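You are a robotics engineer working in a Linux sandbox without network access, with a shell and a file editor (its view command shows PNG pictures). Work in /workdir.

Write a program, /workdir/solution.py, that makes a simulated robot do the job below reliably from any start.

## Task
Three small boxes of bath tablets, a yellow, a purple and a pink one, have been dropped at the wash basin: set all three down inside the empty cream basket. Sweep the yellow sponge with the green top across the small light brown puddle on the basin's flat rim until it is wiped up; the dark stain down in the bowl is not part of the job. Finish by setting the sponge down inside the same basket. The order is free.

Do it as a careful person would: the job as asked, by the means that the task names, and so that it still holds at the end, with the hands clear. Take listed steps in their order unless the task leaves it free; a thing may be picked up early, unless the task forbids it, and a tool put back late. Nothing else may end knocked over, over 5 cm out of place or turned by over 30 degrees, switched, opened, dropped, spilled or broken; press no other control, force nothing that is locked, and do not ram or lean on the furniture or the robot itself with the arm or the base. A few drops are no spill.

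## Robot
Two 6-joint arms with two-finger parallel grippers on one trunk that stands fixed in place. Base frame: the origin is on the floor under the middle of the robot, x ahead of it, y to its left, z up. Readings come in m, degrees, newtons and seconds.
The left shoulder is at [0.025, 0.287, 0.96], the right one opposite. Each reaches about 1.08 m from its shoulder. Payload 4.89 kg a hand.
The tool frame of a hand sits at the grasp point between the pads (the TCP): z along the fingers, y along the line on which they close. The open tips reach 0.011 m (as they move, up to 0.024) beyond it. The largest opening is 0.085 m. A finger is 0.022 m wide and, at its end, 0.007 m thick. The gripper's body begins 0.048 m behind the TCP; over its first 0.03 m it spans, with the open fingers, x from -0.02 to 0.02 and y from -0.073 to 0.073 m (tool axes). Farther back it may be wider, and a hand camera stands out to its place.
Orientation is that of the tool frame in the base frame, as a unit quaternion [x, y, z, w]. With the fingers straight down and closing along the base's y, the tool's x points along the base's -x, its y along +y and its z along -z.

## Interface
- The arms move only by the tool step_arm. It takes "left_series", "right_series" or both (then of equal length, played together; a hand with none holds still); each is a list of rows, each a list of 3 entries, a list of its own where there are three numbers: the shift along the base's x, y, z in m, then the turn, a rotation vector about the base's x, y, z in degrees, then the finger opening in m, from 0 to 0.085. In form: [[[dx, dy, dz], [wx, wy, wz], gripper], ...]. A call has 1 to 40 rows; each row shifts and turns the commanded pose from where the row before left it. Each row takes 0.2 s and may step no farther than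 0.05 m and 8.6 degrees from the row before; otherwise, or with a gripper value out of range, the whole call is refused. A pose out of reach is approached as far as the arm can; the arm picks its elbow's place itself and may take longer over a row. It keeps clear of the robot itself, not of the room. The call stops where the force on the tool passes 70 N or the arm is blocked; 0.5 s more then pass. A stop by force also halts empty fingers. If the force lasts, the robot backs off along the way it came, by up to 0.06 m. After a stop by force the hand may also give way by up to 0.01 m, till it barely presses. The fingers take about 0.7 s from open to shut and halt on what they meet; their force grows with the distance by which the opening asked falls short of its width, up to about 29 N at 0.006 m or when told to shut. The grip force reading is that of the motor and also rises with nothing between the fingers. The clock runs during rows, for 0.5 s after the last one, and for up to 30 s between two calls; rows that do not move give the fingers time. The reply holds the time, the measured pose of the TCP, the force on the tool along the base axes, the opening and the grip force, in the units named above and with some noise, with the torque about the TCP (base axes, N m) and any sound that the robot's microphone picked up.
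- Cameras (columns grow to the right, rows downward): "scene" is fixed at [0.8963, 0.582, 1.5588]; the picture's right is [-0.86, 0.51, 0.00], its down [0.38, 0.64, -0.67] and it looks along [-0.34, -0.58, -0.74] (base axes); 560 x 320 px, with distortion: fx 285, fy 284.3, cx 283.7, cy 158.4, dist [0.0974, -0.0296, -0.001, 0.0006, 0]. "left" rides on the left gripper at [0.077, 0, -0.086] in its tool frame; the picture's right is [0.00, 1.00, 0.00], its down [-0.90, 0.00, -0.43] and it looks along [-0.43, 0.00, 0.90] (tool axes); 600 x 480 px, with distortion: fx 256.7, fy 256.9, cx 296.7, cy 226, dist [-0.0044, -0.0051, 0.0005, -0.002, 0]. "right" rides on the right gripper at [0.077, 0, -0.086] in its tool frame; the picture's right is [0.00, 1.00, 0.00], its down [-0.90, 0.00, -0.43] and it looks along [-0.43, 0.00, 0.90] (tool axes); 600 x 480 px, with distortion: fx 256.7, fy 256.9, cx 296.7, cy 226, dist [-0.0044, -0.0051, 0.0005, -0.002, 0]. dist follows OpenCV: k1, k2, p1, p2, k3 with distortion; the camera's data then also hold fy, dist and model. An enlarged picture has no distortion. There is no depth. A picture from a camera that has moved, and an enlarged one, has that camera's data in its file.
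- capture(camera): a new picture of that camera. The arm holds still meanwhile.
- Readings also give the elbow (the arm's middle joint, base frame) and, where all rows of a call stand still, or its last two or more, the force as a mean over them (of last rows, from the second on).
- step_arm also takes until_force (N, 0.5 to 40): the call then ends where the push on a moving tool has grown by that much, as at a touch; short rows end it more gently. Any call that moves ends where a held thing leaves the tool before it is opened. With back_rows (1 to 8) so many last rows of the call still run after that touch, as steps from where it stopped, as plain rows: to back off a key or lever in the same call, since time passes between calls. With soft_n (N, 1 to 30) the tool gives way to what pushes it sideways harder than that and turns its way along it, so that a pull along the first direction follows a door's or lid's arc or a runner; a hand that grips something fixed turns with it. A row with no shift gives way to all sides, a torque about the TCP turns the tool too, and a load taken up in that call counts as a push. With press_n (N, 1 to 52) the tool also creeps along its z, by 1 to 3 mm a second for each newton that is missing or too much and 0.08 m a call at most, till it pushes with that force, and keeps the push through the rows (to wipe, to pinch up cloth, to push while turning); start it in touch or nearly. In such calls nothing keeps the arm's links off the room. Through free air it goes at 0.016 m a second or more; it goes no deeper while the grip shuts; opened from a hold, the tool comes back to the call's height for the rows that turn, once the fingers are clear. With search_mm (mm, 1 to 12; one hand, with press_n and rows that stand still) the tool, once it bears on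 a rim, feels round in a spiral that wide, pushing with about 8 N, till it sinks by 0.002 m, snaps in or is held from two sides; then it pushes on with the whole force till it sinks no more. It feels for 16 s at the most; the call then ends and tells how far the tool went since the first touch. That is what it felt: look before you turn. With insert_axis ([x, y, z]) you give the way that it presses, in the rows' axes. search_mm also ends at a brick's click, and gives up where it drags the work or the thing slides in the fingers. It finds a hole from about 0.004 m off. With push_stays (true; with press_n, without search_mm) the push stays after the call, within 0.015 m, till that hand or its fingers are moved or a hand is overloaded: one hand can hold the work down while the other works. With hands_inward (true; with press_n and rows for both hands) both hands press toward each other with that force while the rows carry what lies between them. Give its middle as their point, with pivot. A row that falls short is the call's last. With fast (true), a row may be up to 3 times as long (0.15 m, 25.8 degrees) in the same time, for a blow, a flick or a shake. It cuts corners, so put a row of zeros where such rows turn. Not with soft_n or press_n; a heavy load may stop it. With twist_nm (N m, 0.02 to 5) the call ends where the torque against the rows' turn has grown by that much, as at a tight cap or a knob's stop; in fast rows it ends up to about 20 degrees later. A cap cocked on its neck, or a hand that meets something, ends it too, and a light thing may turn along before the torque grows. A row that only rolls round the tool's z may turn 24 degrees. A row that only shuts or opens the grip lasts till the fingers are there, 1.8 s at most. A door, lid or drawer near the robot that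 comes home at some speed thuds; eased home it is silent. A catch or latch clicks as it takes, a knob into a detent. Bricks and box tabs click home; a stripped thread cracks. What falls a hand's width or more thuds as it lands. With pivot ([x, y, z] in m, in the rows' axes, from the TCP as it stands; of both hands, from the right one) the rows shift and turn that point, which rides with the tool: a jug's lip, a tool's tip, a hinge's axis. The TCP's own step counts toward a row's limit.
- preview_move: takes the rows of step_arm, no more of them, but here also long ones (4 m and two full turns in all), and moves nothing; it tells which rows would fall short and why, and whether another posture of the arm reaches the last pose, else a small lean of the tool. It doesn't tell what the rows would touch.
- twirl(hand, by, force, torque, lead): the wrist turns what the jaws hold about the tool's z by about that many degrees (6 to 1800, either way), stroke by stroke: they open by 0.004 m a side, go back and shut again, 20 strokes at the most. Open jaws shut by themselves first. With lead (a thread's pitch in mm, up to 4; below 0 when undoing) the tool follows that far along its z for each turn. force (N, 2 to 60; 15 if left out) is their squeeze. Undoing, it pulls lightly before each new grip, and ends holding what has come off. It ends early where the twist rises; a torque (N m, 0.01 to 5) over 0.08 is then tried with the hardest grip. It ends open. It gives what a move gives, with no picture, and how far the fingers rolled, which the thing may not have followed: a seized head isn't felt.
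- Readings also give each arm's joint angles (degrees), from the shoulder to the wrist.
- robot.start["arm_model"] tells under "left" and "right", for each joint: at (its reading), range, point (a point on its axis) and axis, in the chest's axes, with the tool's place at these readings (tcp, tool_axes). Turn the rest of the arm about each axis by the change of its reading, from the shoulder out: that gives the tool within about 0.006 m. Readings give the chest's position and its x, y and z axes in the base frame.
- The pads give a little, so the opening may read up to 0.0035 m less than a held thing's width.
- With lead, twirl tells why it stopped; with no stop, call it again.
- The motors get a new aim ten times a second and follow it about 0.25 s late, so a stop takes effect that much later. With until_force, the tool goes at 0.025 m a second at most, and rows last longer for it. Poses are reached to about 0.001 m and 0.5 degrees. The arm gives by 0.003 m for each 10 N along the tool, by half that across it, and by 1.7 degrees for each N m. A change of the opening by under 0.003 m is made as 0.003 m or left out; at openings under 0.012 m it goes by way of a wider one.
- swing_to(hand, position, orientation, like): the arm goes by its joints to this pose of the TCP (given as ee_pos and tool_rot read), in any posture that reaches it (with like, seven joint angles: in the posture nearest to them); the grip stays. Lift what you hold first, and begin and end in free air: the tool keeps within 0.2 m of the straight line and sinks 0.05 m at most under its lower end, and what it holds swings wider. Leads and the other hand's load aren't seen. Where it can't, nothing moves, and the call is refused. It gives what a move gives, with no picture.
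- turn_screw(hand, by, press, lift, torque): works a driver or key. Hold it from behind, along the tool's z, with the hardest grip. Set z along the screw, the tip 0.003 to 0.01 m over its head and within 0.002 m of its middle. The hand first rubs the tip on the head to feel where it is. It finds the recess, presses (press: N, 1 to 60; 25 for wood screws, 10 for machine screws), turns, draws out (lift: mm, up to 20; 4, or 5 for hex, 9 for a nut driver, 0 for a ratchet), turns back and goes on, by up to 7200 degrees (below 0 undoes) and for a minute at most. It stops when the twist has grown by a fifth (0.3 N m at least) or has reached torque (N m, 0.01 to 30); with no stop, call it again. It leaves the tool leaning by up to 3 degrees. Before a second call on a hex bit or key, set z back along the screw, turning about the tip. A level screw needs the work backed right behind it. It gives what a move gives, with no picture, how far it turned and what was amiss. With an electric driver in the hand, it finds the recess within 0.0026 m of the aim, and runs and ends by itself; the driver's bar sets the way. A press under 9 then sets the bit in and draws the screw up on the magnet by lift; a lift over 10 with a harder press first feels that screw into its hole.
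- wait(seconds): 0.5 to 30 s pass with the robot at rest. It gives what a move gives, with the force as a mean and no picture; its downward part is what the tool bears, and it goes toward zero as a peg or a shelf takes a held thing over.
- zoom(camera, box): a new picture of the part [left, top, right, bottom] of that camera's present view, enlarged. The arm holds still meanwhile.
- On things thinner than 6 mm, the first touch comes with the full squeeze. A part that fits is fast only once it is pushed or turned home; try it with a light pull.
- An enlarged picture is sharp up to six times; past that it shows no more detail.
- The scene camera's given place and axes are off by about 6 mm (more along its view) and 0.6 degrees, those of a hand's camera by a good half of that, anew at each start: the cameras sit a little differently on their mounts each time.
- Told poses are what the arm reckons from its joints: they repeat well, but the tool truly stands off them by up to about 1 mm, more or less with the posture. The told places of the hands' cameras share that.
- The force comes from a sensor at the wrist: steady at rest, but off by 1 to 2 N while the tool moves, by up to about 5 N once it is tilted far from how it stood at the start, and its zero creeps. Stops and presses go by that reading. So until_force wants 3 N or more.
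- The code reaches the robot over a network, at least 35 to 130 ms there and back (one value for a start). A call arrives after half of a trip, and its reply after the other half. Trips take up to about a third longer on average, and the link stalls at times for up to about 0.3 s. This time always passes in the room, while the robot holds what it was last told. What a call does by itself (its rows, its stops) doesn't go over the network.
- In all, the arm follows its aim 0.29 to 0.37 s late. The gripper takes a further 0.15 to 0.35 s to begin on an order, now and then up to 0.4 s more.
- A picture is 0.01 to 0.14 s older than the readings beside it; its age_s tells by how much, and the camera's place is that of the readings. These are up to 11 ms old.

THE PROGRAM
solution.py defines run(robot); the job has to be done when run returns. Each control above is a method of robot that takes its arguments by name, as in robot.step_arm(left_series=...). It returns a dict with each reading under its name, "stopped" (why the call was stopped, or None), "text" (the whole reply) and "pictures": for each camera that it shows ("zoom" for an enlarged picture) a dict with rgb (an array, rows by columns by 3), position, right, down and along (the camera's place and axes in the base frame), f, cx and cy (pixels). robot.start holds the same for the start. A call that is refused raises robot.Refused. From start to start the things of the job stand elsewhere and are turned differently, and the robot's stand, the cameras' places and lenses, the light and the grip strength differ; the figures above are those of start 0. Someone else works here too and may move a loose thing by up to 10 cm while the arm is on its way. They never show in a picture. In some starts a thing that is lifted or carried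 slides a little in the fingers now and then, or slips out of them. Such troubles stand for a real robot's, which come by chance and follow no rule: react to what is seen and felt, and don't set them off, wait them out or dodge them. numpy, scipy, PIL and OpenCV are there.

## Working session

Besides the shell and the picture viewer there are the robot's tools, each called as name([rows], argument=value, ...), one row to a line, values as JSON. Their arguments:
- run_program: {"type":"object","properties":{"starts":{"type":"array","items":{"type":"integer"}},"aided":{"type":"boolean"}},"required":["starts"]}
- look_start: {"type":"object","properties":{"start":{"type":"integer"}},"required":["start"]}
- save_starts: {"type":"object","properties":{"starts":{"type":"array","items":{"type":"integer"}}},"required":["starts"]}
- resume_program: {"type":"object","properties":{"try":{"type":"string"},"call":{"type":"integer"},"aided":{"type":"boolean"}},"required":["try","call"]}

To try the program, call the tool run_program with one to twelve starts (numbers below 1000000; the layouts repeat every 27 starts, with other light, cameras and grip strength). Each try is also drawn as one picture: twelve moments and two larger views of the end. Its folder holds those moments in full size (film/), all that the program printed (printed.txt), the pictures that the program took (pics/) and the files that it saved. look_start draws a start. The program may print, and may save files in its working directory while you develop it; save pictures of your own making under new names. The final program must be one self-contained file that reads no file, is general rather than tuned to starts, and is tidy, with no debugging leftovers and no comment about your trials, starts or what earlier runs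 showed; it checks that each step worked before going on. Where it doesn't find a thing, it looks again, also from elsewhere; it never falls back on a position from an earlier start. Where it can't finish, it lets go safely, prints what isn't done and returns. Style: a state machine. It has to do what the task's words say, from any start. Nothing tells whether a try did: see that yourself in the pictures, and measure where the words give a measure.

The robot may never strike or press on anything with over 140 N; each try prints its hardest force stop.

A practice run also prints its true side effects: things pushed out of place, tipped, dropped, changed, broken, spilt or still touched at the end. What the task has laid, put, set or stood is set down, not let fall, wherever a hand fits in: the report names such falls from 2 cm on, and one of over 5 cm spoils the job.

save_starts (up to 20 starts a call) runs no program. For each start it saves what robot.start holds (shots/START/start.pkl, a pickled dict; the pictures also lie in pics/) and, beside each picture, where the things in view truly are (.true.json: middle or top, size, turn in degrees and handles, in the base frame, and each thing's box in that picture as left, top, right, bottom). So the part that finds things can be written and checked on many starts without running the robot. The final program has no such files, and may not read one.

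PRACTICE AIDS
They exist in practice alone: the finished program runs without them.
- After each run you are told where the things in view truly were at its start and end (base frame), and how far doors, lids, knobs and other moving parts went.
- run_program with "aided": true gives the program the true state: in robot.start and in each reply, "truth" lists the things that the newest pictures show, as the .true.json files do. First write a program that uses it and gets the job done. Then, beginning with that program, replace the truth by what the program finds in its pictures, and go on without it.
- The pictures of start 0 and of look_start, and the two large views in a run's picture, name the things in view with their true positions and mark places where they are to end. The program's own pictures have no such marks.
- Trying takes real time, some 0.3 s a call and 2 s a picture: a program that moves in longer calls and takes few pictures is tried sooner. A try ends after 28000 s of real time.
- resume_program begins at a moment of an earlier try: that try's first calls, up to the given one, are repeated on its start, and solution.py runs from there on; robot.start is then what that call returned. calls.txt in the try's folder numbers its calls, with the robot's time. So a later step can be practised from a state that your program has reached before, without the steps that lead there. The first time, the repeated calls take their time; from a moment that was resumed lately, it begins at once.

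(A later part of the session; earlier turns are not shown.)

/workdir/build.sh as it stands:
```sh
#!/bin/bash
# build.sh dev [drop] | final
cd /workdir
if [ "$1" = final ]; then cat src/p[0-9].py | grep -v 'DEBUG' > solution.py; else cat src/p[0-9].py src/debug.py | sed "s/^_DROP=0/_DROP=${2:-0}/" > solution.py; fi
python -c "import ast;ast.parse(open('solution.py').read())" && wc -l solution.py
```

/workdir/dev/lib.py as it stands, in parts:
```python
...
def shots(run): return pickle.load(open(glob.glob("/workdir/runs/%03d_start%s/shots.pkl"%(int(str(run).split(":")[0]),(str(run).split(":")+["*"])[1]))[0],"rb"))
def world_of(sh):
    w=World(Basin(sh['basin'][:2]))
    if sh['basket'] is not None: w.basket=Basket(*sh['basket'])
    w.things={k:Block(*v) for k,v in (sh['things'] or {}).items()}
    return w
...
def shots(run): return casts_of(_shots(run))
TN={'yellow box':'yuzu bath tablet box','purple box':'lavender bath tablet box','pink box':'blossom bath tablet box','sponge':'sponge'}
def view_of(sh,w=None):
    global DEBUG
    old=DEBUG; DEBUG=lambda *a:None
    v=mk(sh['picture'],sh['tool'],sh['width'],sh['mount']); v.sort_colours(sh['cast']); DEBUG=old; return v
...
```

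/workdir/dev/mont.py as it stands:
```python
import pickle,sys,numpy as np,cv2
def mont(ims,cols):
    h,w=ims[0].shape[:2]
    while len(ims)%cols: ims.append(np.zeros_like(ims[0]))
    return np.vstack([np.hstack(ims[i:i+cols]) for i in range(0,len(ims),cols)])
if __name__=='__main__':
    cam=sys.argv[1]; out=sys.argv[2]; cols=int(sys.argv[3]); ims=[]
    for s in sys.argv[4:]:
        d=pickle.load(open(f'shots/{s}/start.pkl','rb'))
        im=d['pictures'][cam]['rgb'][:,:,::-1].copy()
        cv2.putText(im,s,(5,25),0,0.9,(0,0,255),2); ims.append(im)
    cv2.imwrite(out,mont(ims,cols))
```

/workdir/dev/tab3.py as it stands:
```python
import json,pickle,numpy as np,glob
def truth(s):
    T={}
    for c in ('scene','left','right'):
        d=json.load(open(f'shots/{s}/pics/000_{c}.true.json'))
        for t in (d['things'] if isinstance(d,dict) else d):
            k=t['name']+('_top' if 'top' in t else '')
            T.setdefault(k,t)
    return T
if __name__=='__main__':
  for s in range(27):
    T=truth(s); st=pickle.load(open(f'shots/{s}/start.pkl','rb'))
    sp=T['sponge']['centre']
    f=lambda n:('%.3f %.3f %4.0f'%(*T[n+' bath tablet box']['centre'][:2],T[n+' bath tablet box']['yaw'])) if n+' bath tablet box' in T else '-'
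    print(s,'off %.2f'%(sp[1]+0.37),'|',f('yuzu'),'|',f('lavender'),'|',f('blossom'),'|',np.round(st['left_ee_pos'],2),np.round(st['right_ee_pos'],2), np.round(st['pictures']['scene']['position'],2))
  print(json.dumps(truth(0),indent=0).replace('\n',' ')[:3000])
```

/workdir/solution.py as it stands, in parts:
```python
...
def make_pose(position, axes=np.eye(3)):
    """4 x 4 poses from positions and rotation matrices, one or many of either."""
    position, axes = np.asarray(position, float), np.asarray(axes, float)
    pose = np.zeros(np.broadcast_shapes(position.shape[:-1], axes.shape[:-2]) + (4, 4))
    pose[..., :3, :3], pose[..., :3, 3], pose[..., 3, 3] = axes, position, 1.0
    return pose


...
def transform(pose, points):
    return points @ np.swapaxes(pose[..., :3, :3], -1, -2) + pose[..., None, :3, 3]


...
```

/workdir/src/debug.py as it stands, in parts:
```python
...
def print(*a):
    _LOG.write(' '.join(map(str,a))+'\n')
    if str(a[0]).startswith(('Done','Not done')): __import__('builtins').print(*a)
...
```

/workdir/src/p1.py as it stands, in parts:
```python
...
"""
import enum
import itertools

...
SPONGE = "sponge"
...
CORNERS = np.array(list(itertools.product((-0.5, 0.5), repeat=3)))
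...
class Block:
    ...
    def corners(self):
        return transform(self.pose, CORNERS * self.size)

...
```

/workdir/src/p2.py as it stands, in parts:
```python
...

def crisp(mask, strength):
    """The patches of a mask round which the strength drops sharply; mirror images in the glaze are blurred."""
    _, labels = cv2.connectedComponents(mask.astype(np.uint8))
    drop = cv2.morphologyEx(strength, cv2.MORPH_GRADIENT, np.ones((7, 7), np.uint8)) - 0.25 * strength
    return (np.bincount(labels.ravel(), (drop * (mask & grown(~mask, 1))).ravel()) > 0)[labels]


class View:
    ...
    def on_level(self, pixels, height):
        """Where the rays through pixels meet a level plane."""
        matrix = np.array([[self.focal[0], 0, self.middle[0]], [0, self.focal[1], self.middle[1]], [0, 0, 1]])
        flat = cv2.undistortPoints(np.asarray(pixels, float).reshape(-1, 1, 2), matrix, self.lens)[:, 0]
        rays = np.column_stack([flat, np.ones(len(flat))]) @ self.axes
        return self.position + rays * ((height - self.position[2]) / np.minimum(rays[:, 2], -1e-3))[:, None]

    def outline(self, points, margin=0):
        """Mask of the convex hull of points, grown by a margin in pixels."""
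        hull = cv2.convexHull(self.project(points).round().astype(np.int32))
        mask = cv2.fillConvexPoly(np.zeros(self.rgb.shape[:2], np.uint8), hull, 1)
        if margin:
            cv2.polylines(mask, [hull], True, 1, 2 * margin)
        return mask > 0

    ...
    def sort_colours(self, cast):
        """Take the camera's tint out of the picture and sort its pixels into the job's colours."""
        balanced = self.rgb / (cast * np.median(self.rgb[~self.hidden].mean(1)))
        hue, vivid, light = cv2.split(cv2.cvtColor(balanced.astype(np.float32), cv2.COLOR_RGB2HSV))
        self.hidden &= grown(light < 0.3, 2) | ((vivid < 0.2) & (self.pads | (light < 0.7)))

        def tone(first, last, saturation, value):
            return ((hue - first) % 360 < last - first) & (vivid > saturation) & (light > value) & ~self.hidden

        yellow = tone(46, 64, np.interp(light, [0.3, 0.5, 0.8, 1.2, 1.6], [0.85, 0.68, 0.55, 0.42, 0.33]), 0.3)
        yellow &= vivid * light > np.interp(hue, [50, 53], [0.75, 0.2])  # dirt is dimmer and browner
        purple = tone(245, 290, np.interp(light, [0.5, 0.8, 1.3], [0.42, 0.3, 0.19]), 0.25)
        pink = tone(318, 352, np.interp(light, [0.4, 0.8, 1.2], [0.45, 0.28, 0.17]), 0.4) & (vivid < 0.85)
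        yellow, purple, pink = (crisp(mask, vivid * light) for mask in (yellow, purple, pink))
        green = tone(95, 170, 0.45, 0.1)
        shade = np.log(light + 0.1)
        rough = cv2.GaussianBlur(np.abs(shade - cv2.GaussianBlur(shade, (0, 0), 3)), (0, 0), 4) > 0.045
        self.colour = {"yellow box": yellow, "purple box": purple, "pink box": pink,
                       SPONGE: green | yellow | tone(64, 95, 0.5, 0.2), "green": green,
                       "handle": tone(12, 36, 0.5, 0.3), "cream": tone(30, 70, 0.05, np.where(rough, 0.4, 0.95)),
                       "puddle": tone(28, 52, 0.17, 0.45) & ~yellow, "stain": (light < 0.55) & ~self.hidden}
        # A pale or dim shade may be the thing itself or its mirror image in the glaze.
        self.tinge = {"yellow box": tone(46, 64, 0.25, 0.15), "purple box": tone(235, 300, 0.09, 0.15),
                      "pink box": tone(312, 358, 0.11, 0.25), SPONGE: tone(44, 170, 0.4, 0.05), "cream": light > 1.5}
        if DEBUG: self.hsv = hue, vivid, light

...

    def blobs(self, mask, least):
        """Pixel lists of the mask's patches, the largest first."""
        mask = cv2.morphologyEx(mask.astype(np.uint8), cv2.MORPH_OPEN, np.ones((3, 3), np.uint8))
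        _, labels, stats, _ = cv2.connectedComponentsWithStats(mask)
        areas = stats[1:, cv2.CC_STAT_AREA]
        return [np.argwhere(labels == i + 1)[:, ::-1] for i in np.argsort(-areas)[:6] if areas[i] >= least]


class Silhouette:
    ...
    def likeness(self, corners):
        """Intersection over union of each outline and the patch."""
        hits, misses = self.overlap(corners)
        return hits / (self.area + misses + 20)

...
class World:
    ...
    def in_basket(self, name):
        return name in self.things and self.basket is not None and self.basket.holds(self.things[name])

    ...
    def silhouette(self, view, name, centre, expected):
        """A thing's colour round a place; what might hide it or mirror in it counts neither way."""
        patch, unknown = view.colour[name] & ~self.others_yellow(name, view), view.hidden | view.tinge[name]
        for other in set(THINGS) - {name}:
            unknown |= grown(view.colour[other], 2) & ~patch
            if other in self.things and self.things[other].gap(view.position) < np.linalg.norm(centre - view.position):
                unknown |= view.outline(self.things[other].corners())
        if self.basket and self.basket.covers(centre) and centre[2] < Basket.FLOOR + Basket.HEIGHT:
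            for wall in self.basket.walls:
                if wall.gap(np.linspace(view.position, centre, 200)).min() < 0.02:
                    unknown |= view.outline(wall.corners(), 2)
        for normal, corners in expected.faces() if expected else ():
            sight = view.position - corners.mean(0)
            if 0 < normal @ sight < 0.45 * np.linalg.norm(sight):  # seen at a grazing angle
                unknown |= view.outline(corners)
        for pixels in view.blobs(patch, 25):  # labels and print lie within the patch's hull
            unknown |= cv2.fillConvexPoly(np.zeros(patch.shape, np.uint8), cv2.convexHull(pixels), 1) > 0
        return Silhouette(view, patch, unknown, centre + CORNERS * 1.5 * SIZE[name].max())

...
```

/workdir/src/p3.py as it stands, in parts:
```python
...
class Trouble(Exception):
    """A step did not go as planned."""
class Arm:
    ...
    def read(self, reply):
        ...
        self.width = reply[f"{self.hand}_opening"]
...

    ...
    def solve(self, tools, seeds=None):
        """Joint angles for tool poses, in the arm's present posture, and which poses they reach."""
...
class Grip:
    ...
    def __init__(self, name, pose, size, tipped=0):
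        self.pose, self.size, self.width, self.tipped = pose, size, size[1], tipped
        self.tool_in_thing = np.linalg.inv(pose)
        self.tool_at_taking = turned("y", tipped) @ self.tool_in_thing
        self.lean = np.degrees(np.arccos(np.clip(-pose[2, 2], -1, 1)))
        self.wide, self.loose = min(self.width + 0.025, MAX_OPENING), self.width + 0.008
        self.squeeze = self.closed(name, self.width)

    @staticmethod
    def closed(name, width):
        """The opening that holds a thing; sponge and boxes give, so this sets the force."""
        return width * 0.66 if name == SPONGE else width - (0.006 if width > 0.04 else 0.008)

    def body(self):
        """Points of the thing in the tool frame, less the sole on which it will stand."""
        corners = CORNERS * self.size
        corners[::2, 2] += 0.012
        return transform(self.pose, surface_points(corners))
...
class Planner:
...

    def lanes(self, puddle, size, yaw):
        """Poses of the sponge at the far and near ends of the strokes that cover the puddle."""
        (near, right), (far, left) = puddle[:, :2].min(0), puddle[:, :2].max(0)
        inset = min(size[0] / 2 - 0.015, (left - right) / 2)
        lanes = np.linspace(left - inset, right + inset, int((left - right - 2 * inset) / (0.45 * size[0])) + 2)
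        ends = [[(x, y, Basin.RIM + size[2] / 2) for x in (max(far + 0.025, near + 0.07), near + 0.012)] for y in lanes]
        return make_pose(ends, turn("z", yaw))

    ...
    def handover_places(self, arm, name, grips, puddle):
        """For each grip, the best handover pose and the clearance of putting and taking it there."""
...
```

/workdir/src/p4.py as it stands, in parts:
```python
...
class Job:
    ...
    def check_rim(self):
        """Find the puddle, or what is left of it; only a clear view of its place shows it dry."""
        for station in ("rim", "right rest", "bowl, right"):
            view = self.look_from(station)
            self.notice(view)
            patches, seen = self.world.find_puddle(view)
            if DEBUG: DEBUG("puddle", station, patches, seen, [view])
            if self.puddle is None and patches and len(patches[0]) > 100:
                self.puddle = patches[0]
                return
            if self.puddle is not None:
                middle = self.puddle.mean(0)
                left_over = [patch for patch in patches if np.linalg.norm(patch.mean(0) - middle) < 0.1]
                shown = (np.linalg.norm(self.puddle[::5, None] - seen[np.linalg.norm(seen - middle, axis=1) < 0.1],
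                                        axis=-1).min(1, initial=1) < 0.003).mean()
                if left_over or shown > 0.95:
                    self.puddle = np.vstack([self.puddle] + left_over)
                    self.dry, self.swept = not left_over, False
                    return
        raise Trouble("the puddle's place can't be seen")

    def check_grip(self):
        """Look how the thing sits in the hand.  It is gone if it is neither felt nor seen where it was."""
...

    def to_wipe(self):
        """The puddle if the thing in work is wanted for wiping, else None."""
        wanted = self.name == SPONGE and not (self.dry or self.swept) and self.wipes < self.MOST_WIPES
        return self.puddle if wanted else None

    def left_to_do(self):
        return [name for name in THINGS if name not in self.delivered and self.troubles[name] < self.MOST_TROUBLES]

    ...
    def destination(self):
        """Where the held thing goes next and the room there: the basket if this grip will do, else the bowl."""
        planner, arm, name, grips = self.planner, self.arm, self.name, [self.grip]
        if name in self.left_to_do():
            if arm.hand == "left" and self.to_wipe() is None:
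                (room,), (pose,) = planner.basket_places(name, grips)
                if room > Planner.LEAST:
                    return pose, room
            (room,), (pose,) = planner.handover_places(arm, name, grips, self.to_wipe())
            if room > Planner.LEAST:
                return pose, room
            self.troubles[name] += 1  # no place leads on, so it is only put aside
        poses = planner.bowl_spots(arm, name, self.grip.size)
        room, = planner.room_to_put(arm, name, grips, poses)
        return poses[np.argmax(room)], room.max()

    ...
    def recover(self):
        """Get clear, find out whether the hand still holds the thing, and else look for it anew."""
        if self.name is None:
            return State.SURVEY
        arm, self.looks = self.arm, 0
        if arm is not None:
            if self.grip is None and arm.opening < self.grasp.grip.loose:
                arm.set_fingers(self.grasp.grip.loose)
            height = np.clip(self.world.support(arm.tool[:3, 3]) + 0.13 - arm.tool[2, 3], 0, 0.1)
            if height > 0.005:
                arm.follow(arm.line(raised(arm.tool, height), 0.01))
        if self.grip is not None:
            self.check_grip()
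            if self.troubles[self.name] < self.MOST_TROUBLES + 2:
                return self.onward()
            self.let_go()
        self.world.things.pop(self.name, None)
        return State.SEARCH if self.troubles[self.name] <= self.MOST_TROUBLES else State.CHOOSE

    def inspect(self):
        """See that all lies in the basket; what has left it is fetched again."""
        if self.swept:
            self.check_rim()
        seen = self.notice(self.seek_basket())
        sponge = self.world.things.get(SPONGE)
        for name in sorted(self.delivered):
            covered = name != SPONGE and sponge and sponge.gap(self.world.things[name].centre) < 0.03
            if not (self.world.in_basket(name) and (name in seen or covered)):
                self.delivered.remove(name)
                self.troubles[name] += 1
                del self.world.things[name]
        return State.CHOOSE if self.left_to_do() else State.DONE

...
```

View /workdir/dev/m1.png

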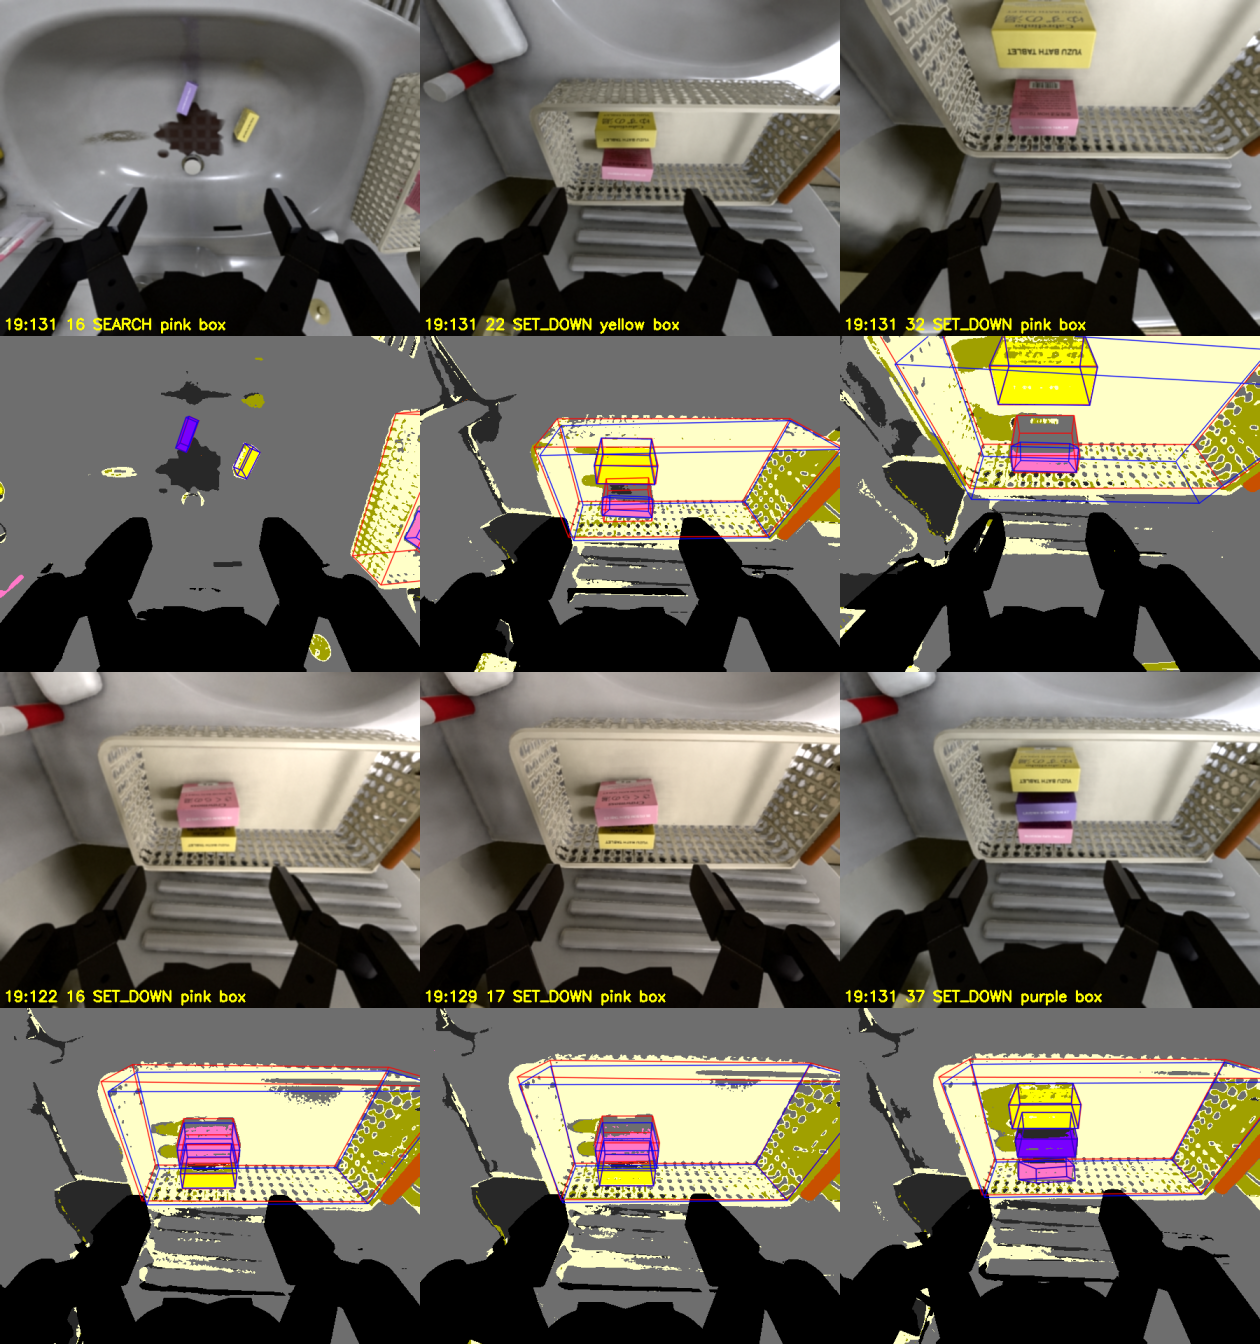

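```bash
cd /workdir && cat > dev/c3.py <<'EOF'
# colour of box pixels (inside the true outline) in basket shots
exec(open('/workdir/dev/lib.py').read())
import collections
R=collections.defaultdict(list)
for run in sys.argv[1:]:
    S=shots(run)
    for i,sh in enumerate(S):
        if sh['state']!='SET_DOWN' or sh['name']==SPONGE or sh['grip'] is not None: continue
        n=sh['name']; w=world_of(sh); b=w.things[n]
        if not w.in_basket(n): continue
        v=view_of(sh,w); hue,vivid,light=v.hsv
        m=cv2.erode(v.outline(b.corners()).astype(np.uint8),np.ones((9,9),np.uint8))>0; m&=~v.hidden
        miss=m&~v.colour[n]; unk=miss&~v.tinge[n]
        h=(hue[miss]-180)%360+180 if n!='yellow box' else hue[miss]
        if miss.sum()>0.1*m.sum(): print(run,i,n,f'miss {miss.sum()/m.sum():.2f} untinged {unk.sum()/m.sum():.2f}','hue',np.percentile(h,[10,50,90]).round(),'sat',np.percentile(vivid[miss],[10,50,90]).round(2),'light',np.percentile(light[miss],[10,50,90]).round(2))
EOF
python dev/c3.py 19:131 19:122 19:129 19:130 19:132 19:133 17:105 17:110 17:111 17:113 17:115 17:116 17:118 17:119 17:120 17:121 | cut -c1-170 | head -50
```

```text
19:131 22 yellow box miss 0.16 untinged 0.14 hue [49. 51. 53.] sat [0.09 0.11 0.26] light [1.29 1.44 1.7 ]
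19:131 32 pink box miss 0.65 untinged 0.24 hue [354. 356. 370.] sat [0.25 0.42 0.47] light [0.79 0.93 1.1 ]
19:131 37 purple box miss 0.55 untinged 0.51 hue [310. 414. 415.] sat [0.43 0.48 0.77] light [0.15 1.14 1.73]
19:131 46 pink box miss 0.11 untinged 0.09 hue [336. 369. 398.] sat [0.11 0.14 0.17] light [1.03 1.13 1.85]
19:122 16 pink box miss 0.16 untinged 0.02 hue [352. 354. 359.] sat [0.14 0.18 0.34] light [1.01 1.11 1.2 ]
19:129 7 yellow box miss 0.10 untinged 0.01 hue [50. 52. 54.] sat [0.23 0.44 0.73] light [0.69 1.02 1.18]
19:129 17 pink box miss 0.37 untinged 0.06 hue [352. 353. 360.] sat [0.16 0.32 0.35] light [0.99 1.13 1.22]
19:129 37 purple box miss 0.34 untinged 0.21 hue [255. 371. 415.] sat [0.05 0.1  0.2 ] light [0.95 1.22 1.52]
19:130 17 yellow box miss 0.15 untinged 0.11 hue [47. 49. 51.] sat [0.15 0.21 0.35] light [0.97 1.08 1.35]
19:130 27 pink box miss 0.17 untinged 0.15 hue [354. 409. 414.] sat [0.09 0.1  0.22] light [1.09 1.41 1.68]
19:132 6 purple box miss 0.25 untinged 0.11 hue [268. 275. 299.] sat [0.06 0.12 0.22] light [0.9  1.04 1.2 ]
19:132 11 yellow box miss 0.15 untinged 0.10 hue [46. 49. 51.] sat [0.15 0.22 0.41] light [0.96 1.09 1.36]
19:132 25 pink box miss 0.22 untinged 0.19 hue [353. 391. 397.] sat [0.15 0.18 0.22] light [1.06 1.25 1.48]
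19:133 12 yellow box miss 0.11 untinged 0.06 hue [41. 51. 54.] sat [0.07 0.26 0.51] light [0.64 0.92 1.14]
19:133 36 pink box miss 0.18 untinged 0.16 hue [353. 390. 397.] sat [0.13 0.14 0.16] light [1.12 1.21 1.47]
17:105 6 purple box miss 0.24 untinged 0.10 hue [265. 270. 287.] sat [0.06 0.12 0.21] light [0.93 1.05 1.21]
17:105 12 yellow box miss 0.17 untinged 0.13 hue [48. 50. 52.] sat [0.16 0.19 0.35] light [1.01 1.17 1.42]
17:105 23 pink box miss 0.12 untinged 0.06 hue [329. 357. 407.] sat [0.08 0.14 0.17] light [1.09 1.23 1.7 ]
17:110 11 yellow box miss 0.18 untinged 0.13 hue [47. 48. 49.] sat [0.16 0.2  0.32] light [0.96 1.12 1.31]
17:110 21 pink box miss 0.15 untinged 0.13 hue [355. 407. 413.] sat [0.09 0.11 0.25] light [1.06 1.45 1.71]
17:111 11 yellow box miss 0.10 untinged 0.07 hue [48. 51. 53.] sat [0.15 0.22 0.35] light [1.01 1.1  1.3 ]
17:111 21 pink box miss 0.15 untinged 0.12 hue [354. 407. 414.] sat [0.08 0.1  0.19] light [1.16 1.45 1.68]
17:113 13 yellow box miss 0.13 untinged 0.02 hue [51. 51. 53.] sat [0.18 0.42 0.63] light [0.78 1.07 1.14]
17:113 19 purple box miss 0.15 untinged 0.09 hue [253. 358. 405.] sat [0.07 0.12 0.19] light [1.01 1.13 1.91]
17:115 7 yellow box miss 0.10 untinged 0.05 hue [47. 51. 52.] sat [0.08 0.24 0.47] light [0.71 0.95 1.15]
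17:115 12 purple box miss 0.20 untinged 0.04 hue [256. 270. 398.] sat [0.06 0.27 0.28] light [0.83 0.89 1.08]
17:115 24 pink box miss 0.12 untinged 0.11 hue [218. 229. 322.] sat [0.05 0.06 0.11] light [1.39 1.83 2.33]
17:116 16 pink box miss 0.18 untinged 0.14 hue [332. 388. 407.] sat [0.09 0.1  0.22] light [1.06 1.84 2.06]
17:118 7 yellow box miss 0.14 untinged 0.03 hue [49. 52. 53.] sat [0.15 0.42 0.62] light [0.71 0.96 1.1 ]
17:118 12 purple box miss 0.27 untinged 0.04 hue [258. 269. 373.] sat [0.07 0.26 0.28] light [0.84 0.88 1.08]
17:118 17 pink box miss 0.25 untinged 0.21 hue [341. 407. 412.] sat [0.09 0.11 0.17] light [1.09 1.32 1.67]
17:119 16 pink box miss 0.20 untinged 0.17 hue [346. 394. 403.] sat [0.15 0.19 0.25] light [1.09 1.2  1.54]
17:120 11 pink box miss 0.22 untinged 0.11 hue [353. 358. 374.] sat [0.14 0.21 0.38] light [0.98 1.09 1.15]
17:120 21 purple box miss 0.28 untinged 0.20 hue [259. 408. 413.] sat [0.06 0.1  0.23] light [0.99 1.29 1.59]
17:121 20 yellow box miss 0.15 untinged 0.11 hue [48. 50. 52.] sat [0.16 0.2  0.34] light [1.08 1.27 1.43]
17:121 25 pink box miss 0.19 untinged 0.17 hue [354. 404. 412.] sat [0.1  0.11 0.29] light [0.96 1.36 1.64]
```

```bash
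cd /workdir && python - <<'EOF'
p=open('src/p1.py').read()
p=p.replace('import enum\n','import contextlib\nimport enum\n')
open('src/p1.py','w').write(p)
p=open('src/p2.py').read()
p=p.replace('''        pink = tone(318, 352, np.interp(light, [0.4, 0.8, 1.2], [0.45, 0.28, 0.17]), 0.4) & (vivid < 0.85)
''','''        pink = tone(318, 352, np.interp(light, [0.4, 0.8, 1.2], [0.45, 0.28, 0.17]), 0.4) & (vivid < 0.85)
        pink |= tone(352, 362, 0.25, 0.7) & (vivid < 0.6)  # the cream basket makes it warmer
''')
p=p.replace('"pink box": tone(312, 358, 0.11, 0.25)','"pink box": tone(312, 368, 0.11, 0.25)')
open('src/p2.py','w').write(p)
p=open('src/p4.py').read()
p=p.replace('''                    return
        raise Trouble("the puddle's place can't be seen")
''','''                    return
''')
old=p[p.index('    def to_wipe(self):'):p.index('    def left_to_do(self):')]
p=p.replace(old,'''    def to_wipe(self, name):
        """The puddle if the named thing is wanted for wiping it, else None."""
        wanted = name == SPONGE and not (self.dry or self.swept) and self.wipes < self.MOST_WIPES
        return self.puddle if wanted else None

''')
p=p.replace('arm.hand == "left" and self.to_wipe() is None','arm.hand == "left" and self.to_wipe(name) is None')
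p=p.replace('handover_places(arm, name, grips, self.to_wipe())','handover_places(arm, name, grips, self.to_wipe(name))')
p=p.replace('self.to_wipe()','self.to_wipe(self.name)')
p=p.replace('''        if self.grip is not None:
            self.check_grip()
            if self.troubles''','''        if self.grip is not None:
            with contextlib.suppress(Trouble):
                self.check_grip()
        if self.grip is not None:
            if self.troubles''')
p=p.replace('''        """See that all lies in the basket; what has left it is fetched again."""
        if self.swept:
''','''        """See that the rim is dry and all lies in the basket; else the thing concerned is fetched again."""
        if not self.dry:
''')
p=p.replace('''            if not (self.world.in_basket(name) and (name in seen or covered)):
''','''            if not (self.world.in_basket(name) and (name in seen or covered) and self.to_wipe(name) is None):
''')
open('src/p4.py','w').write(p)
EOF
cat > dev/c4.py <<'EOF'
# pink-classed blobs away from the true pink box
exec(open('/workdir/dev/lib.py').read())
for run in sys.argv[1:]:
    S=shots(run)
    for i,sh in enumerate(S):
        w=world_of(sh); v=view_of(sh,w); t=sh['truth'].get(TN['pink box'])
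        if not t: continue
        own=v.outline(np.array(t['centre'])+CORNERS*0.075)
        hue=v.hsv[0]
        for px in v.blobs(v.colour['pink box']&~own,150):
            h=(hue[px[:,1],px[:,0]]-180)%360+180; at=v.on_level(px.mean(0),0.7)[0]
            if (h>352).mean()>0.3: print(run,i,sh['state'],len(px),px.mean(0).round(),at,np.median(h).round())
EOF
python dev/c4.py 19:131 19:122 19:129 19:130 17:105 17:110 17:111 17:113 17:116 17:120 18:125 | head -40; python dev/b4.py 19:131 19:122 19:129 2>&1 | grep -v basket | tail -20 | cut -c1-160
```

```text
19:131 15 RECOVER held pink box 0.74 True err [ 1. -2.  8.] [0.022 0.06  0.06 ] adj [  2.763 -18.713 -76.153] 10 prior err [-2.047 16.671 84.185]
19:131 16 SEARCH thing pink box 0.65 True err [13. 20. -1.] [0.06  0.022 0.06 ] 
19:131 24 GRASP thing pink box 0.71 True err [-0. -1. -1.] [0.06  0.022 0.06 ] 
19:131 25 GRASP held pink box 0.85 True err [ 0. -0. -1.] [0.022 0.06  0.06 ] adj [  1.935 -18.581  -5.211] 32 prior err [-1.754 18.502  3.765]
19:131 26 CARRY held pink box 0.93 True err [-0. -0. -1.] [0.022 0.06  0.06 ] adj [ 2.193  3.328 -0.512] 10 prior err [-2.56  -3.722 -0.545]
19:131 36 CARRY thing pink box 0.72 True err [ -4.  23. -21.] [0.06  0.06  0.022] 
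19:122 23 RECOVER held purple box 0.78 True err [-0.  2. 26.] [0.022 0.06  0.06 ] adj [  3.591  -1.565 -58.748] 5 prior err [-4.064  3.205 84.78 ]
19:122 27 RECOVER held purple box 0.81 True err [ 0.  0. 28.] [0.022 0.06  0.06 ] adj [ -2.238  -0.649 -49.073] 3 prior err [ 2.547  0.892 76.786]
19:122 38 GRASP held sponge 0.93 True err [ 2. -0. -2.] [0.094 0.064 0.032] adj [ 1.311  0.481 -9.856] 5 prior err [ 0.946 -0.486  7.488]
19:129 26 RECOVER held purple box 0.53 False err [-12.  42. 217.] [0.022 0.06  0.06 ] adj [  7.138  -7.695 -90.972] 11 prior err [-19.625  49.554 308.38 ]
19:129 37 SET_DOWN thing pink box 0.94 True err [-2. 10. -1.] [0.06  0.022 0.06 ] 
('thing', False) 119 err p50/90/max [ 1.7  3.8 31.7] val p2/10/50 [0.806 0.912 0.965]
('thing', True) 69 err p50/90/max [1.3 2.3 7.7] val p2/10/50 [0.846 0.945 0.964]
('held', False) 9 err p50/90/max [ 2.  26.4 27.7] val p2/10/50 [0.739 0.743 0.814]
('held', True) 37 err p50/90/max [1.5 4.2 5.5] val p2/10/50 [0.906 0.93  0.965]
```

```bash
cd /workdir && cp -r src dev/src_020 && ./build.sh final && awk 'length>120{print FILENAME":"FNR": "length": "$0}' src/p[1-4].py | grep -v DEBUG; python -m pyflakes solution.py 2>&1 | head; python -m pycodestyle --max-line-length=120 solution.py 2>&1 | head; python - <<'EOF'
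import ast,re
src=open('/workdir/solution.py').read(); t=ast.parse(src)
names=[n.name for n in ast.walk(t) if isinstance(n,(ast.FunctionDef,ast.ClassDef))]
for n in ast.walk(t):
    if isinstance(n,ast.Attribute) and isinstance(n.ctx,ast.Store): names.append(n.attr)
    if isinstance(n,ast.Name) and isinstance(n.ctx,ast.Store): names.append(n.id)
    if isinstance(n,ast.arg): names.append(n.arg)
print([n for n in set(names) if len(re.findall(r'\b'+n+r'\b',src))<2])
# locals stored but never loaded, args never used
for f in ast.walk(t):
    if isinstance(f,ast.FunctionDef):
        st={n.id for n in ast.walk(f) if isinstance(n,ast.Name) and isinstance(n.ctx,ast.Store)}|{a.arg for a in f.args.args}
        ld={n.id for n in ast.walk(f) if isinstance(n,ast.Name) and isinstance(n.ctx,ast.Load)}
        if st-ld-{'_'}: print(f.name,st-ld-{'_'})
EOF
```

```text
1474 solution.py
src/p2.py:381: 124:             return (1 - weight) * cream.likeness(transform(poses, body)) + weight * brown.likeness(transform(poses, handle))
src/p3.py:28: 123:         self.tool = make_pose(reply[f"{self.hand}_ee_pos"], Rotation.from_quat(reply[f"{self.hand}_tool_rot"]).as_matrix())
src/p3.py:52: 124:             step = np.linalg.solve(effect @ np.swapaxes(effect, 1, 2) + 1e-5 * np.eye(6), effect @ error[..., None])[..., 0]
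src/p4.py:295: 125:             path = np.vstack([np.linspace(a, b, int(np.linalg.norm(b - a) / 0.009) + 4)[1:] for a, b in zip(ends, ends[1:])])
python3.13: No module named pyflakes
python3.13: No module named pycodestyle
[]
blobs {'self'}
lanes {'self'}
```

```bash
cd /workdir && python - <<'EOF'
def sub(f,a,b):
    p=open(f).read(); assert a in p,(f,a); open(f,'w').write(p.replace(a,b))
sub('src/p2.py','''            return (1 - weight) * cream.likeness(transform(poses, body)) + weight * brown.likeness(transform(poses, handle))
''','''            walls, rod = cream.likeness(transform(poses, body)), brown.likeness(transform(poses, handle))
            return (1 - weight) * walls + weight * rod
''')
sub('src/p3.py','''        self.tool = make_pose(reply[f"{self.hand}_ee_pos"], Rotation.from_quat(reply[f"{self.hand}_tool_rot"]).as_matrix())
''','''        axes = Rotation.from_quat(reply[f"{self.hand}_tool_rot"]).as_matrix()
        self.tool = make_pose(reply[f"{self.hand}_ee_pos"], axes)
''')
sub('src/p3.py','''            step = np.linalg.solve(effect @ np.swapaxes(effect, 1, 2) + 1e-5 * np.eye(6), effect @ error[..., None])[..., 0]
''','''            damped = effect @ np.swapaxes(effect, 1, 2) + 1e-5 * np.eye(6)
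            step = np.linalg.solve(damped, effect @ error[..., None])[..., 0]
''')
sub('src/p4.py','''            path = np.vstack([np.linspace(a, b, int(np.linalg.norm(b - a) / 0.009) + 4)[1:] for a, b in zip(ends, ends[1:])])
''','''            path = np.vstack([np.linspace(a, b, int(np.linalg.norm(b - a) / 0.009) + 4)[1:]
                              for a, b in zip(ends, ends[1:])])
''')
# blobs: a plain function
old='''    def blobs(self, mask, least):
        """Pixel lists of the mask's patches, the largest first."""
        mask = cv2.morphologyEx(mask.astype(np.uint8), cv2.MORPH_OPEN, np.ones((3, 3), np.uint8))
        _, labels, stats, _ = cv2.connectedComponentsWithStats(mask)
        areas = stats[1:, cv2.CC_STAT_AREA]
        return [np.argwhere(labels == i + 1)[:, ::-1] for i in np.argsort(-areas)[:6] if areas[i] >= least]
'''
sub('src/p2.py','\n'+old,'')
new=''.join(l[4:]+'\n' for l in old.replace('self, ','').splitlines())
sub('src/p2.py','def crisp(mask',new+'\n\ndef crisp(mask')
sub('src/p2.py','view.blobs(','blobs(')
sub('src/p3.py','    def lanes(self, puddle, size, yaw):','    @staticmethod\n    def lanes(puddle, size, yaw):')
EOF
sed -i 's/v\.blobs(/blobs(/g' dev/*.py; ./build.sh final && awk 'length>120' solution.py; grep -n -i "debug\|trial\|start [0-9]\|TODO" solution.py; grep -n -B3 -A3 "^class World" solution.py; sed -n '/^State = /,$p' solution.py | sed -n 95,175p
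```

```text
1480 solution.py
457:        trials = a + 0.5 * random.random((count, 1)) * (b - c) + scale * random.normal(size=a.shape) * spread
458:        rows, values = np.vstack([rows, trials]), np.concatenate([values, score(trials)])
1294:        todo = self.left_to_do()
1295:        if not todo:
1297:        boxes = [name for name in todo if name in BOXES and name in things]
1300:        self.name = next(direct, (boxes + todo)[0])
482-    return Basin(middle) if value > 1.2 else None
483-
484-
485:class World:
486-    """What is known of the room, and the ways to learn it from views."""
487-
488-    def __init__(self, basin):
        return view

    def notice(self, view):
        """Update the things that are not in a hand; returns the names of those seen."""
        names = [name for name in THINGS[::-1] if not (self.grip and name == self.name)]
        return {name for name in names if self.world.find_thing(name, view)}

    def seek_basket(self):
        for station in ("basket", "left rest", "bowl, left"):
            view = self.look_from(station)
            if self.world.find_basket(view):
                return view
        raise Trouble("the basket is nowhere to be seen")

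    def check_rim(self):
        """Find the puddle, or what is left of it; only a clear view of its place shows it dry."""
        for station in ("rim", "right rest", "bowl, right"):
            view = self.look_from(station)
            self.notice(view)
            patches, seen = self.world.find_puddle(view)
            if self.puddle is None and patches and len(patches[0]) > 100:
                self.puddle = patches[0]
                return
            if self.puddle is not None:
                middle = self.puddle.mean(0)
                left_over = [patch for patch in patches if np.linalg.norm(patch.mean(0) - middle) < 0.1]
                shown = (np.linalg.norm(self.puddle[::5, None] - seen[np.linalg.norm(seen - middle, axis=1) < 0.1],
                                        axis=-1).min(1, initial=1) < 0.003).mean()
                if left_over or shown > 0.95:
                    self.puddle = np.vstack([self.puddle] + left_over)
                    self.dry, self.swept = not left_over, False
                    return

    def check_grip(self):
        """Look how the thing sits in the hand.  It is gone if it is neither felt nor seen where it was."""
        view, expected = self.look(self.arm), Block(self.arm.tool @ self.grip.pose, self.grip.size)
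        held = self.world.find_held(self.name, view, expected)
        if not self.arm.squeezing and (held is None or held.differs_by(expected) > 0.01):
            self.grip = None
            raise Trouble("it is not in the hand")
        held = held or expected
        self.grip = Grip(self.name, np.linalg.inv(self.arm.tool) @ held.pose, held.size)
        view.hide(held)
        return view

    def to_wipe(self, name):
        """The puddle if the named thing is wanted for wiping it, else None."""
        wanted = name == SPONGE and not (self.dry or self.swept) and self.wipes < self.MOST_WIPES
        return self.puddle if wanted else None

    def left_to_do(self):
        return [name for name in THINGS if name not in self.delivered and self.troubles[name] < self.MOST_TROUBLES]

    def direct_grasp(self, name, puddle):
        """The best grasp by the hand that wipes the puddle or, if none is given, that fills the basket."""
        arm = self.arms["left" if puddle is None else "right"]
        return self.planner.grasp(arm, name, lambda grips: self.planner.room_to_use(name, grips, puddle))

    def destination(self):
        """Where the held thing goes next and the room there: the basket if this grip will do, else the bowl."""
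        planner, arm, name, grips = self.planner, self.arm, self.name, [self.grip]
        if name in self.left_to_do():
            if arm.hand == "left" and self.to_wipe(name) is None:
                (room,), (pose,) = planner.basket_places(name, grips)
                if room > Planner.LEAST:
                    return pose, room
            (room,), (pose,) = planner.handover_places(arm, name, grips, self.to_wipe(name))
            if room > Planner.LEAST:
                return pose, room
            self.troubles[name] += 1  # no place leads on, so it is only put aside
        poses = planner.bowl_spots(arm, name, self.grip.size)
        room, = planner.room_to_put(arm, name, grips, poses)
        return poses[np.argmax(room)], room.max()

    def let_go(self):
        """Lower the held thing straight down till it touches, and open the hand."""
        arm = self.arm
        arm.feel_to(raised(arm.tool, Basin.FLOOR - arm.tool[2, 3]), 0.002)
        arm.set_fingers(self.grip.loose)
        self.grip = None
        arm.rise(Planner.HOVER)
```

```bash
cd /workdir && sed -i 's/\btrials\b/samples/g' src/p2.py && ./build.sh final && awk 'length>120' solution.py && python -c "
import importlib.util as u; s=u.spec_from_file_location('s','solution.py'); m=u.module_from_spec(s); s.loader.exec_module(m); print('imports', m.run)" && cp solution.py dev/final_v1.py && rm -rf __pycache__
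```

```text
1480 solution.py
imports <function run at 0x7f7f7a90be20>
```

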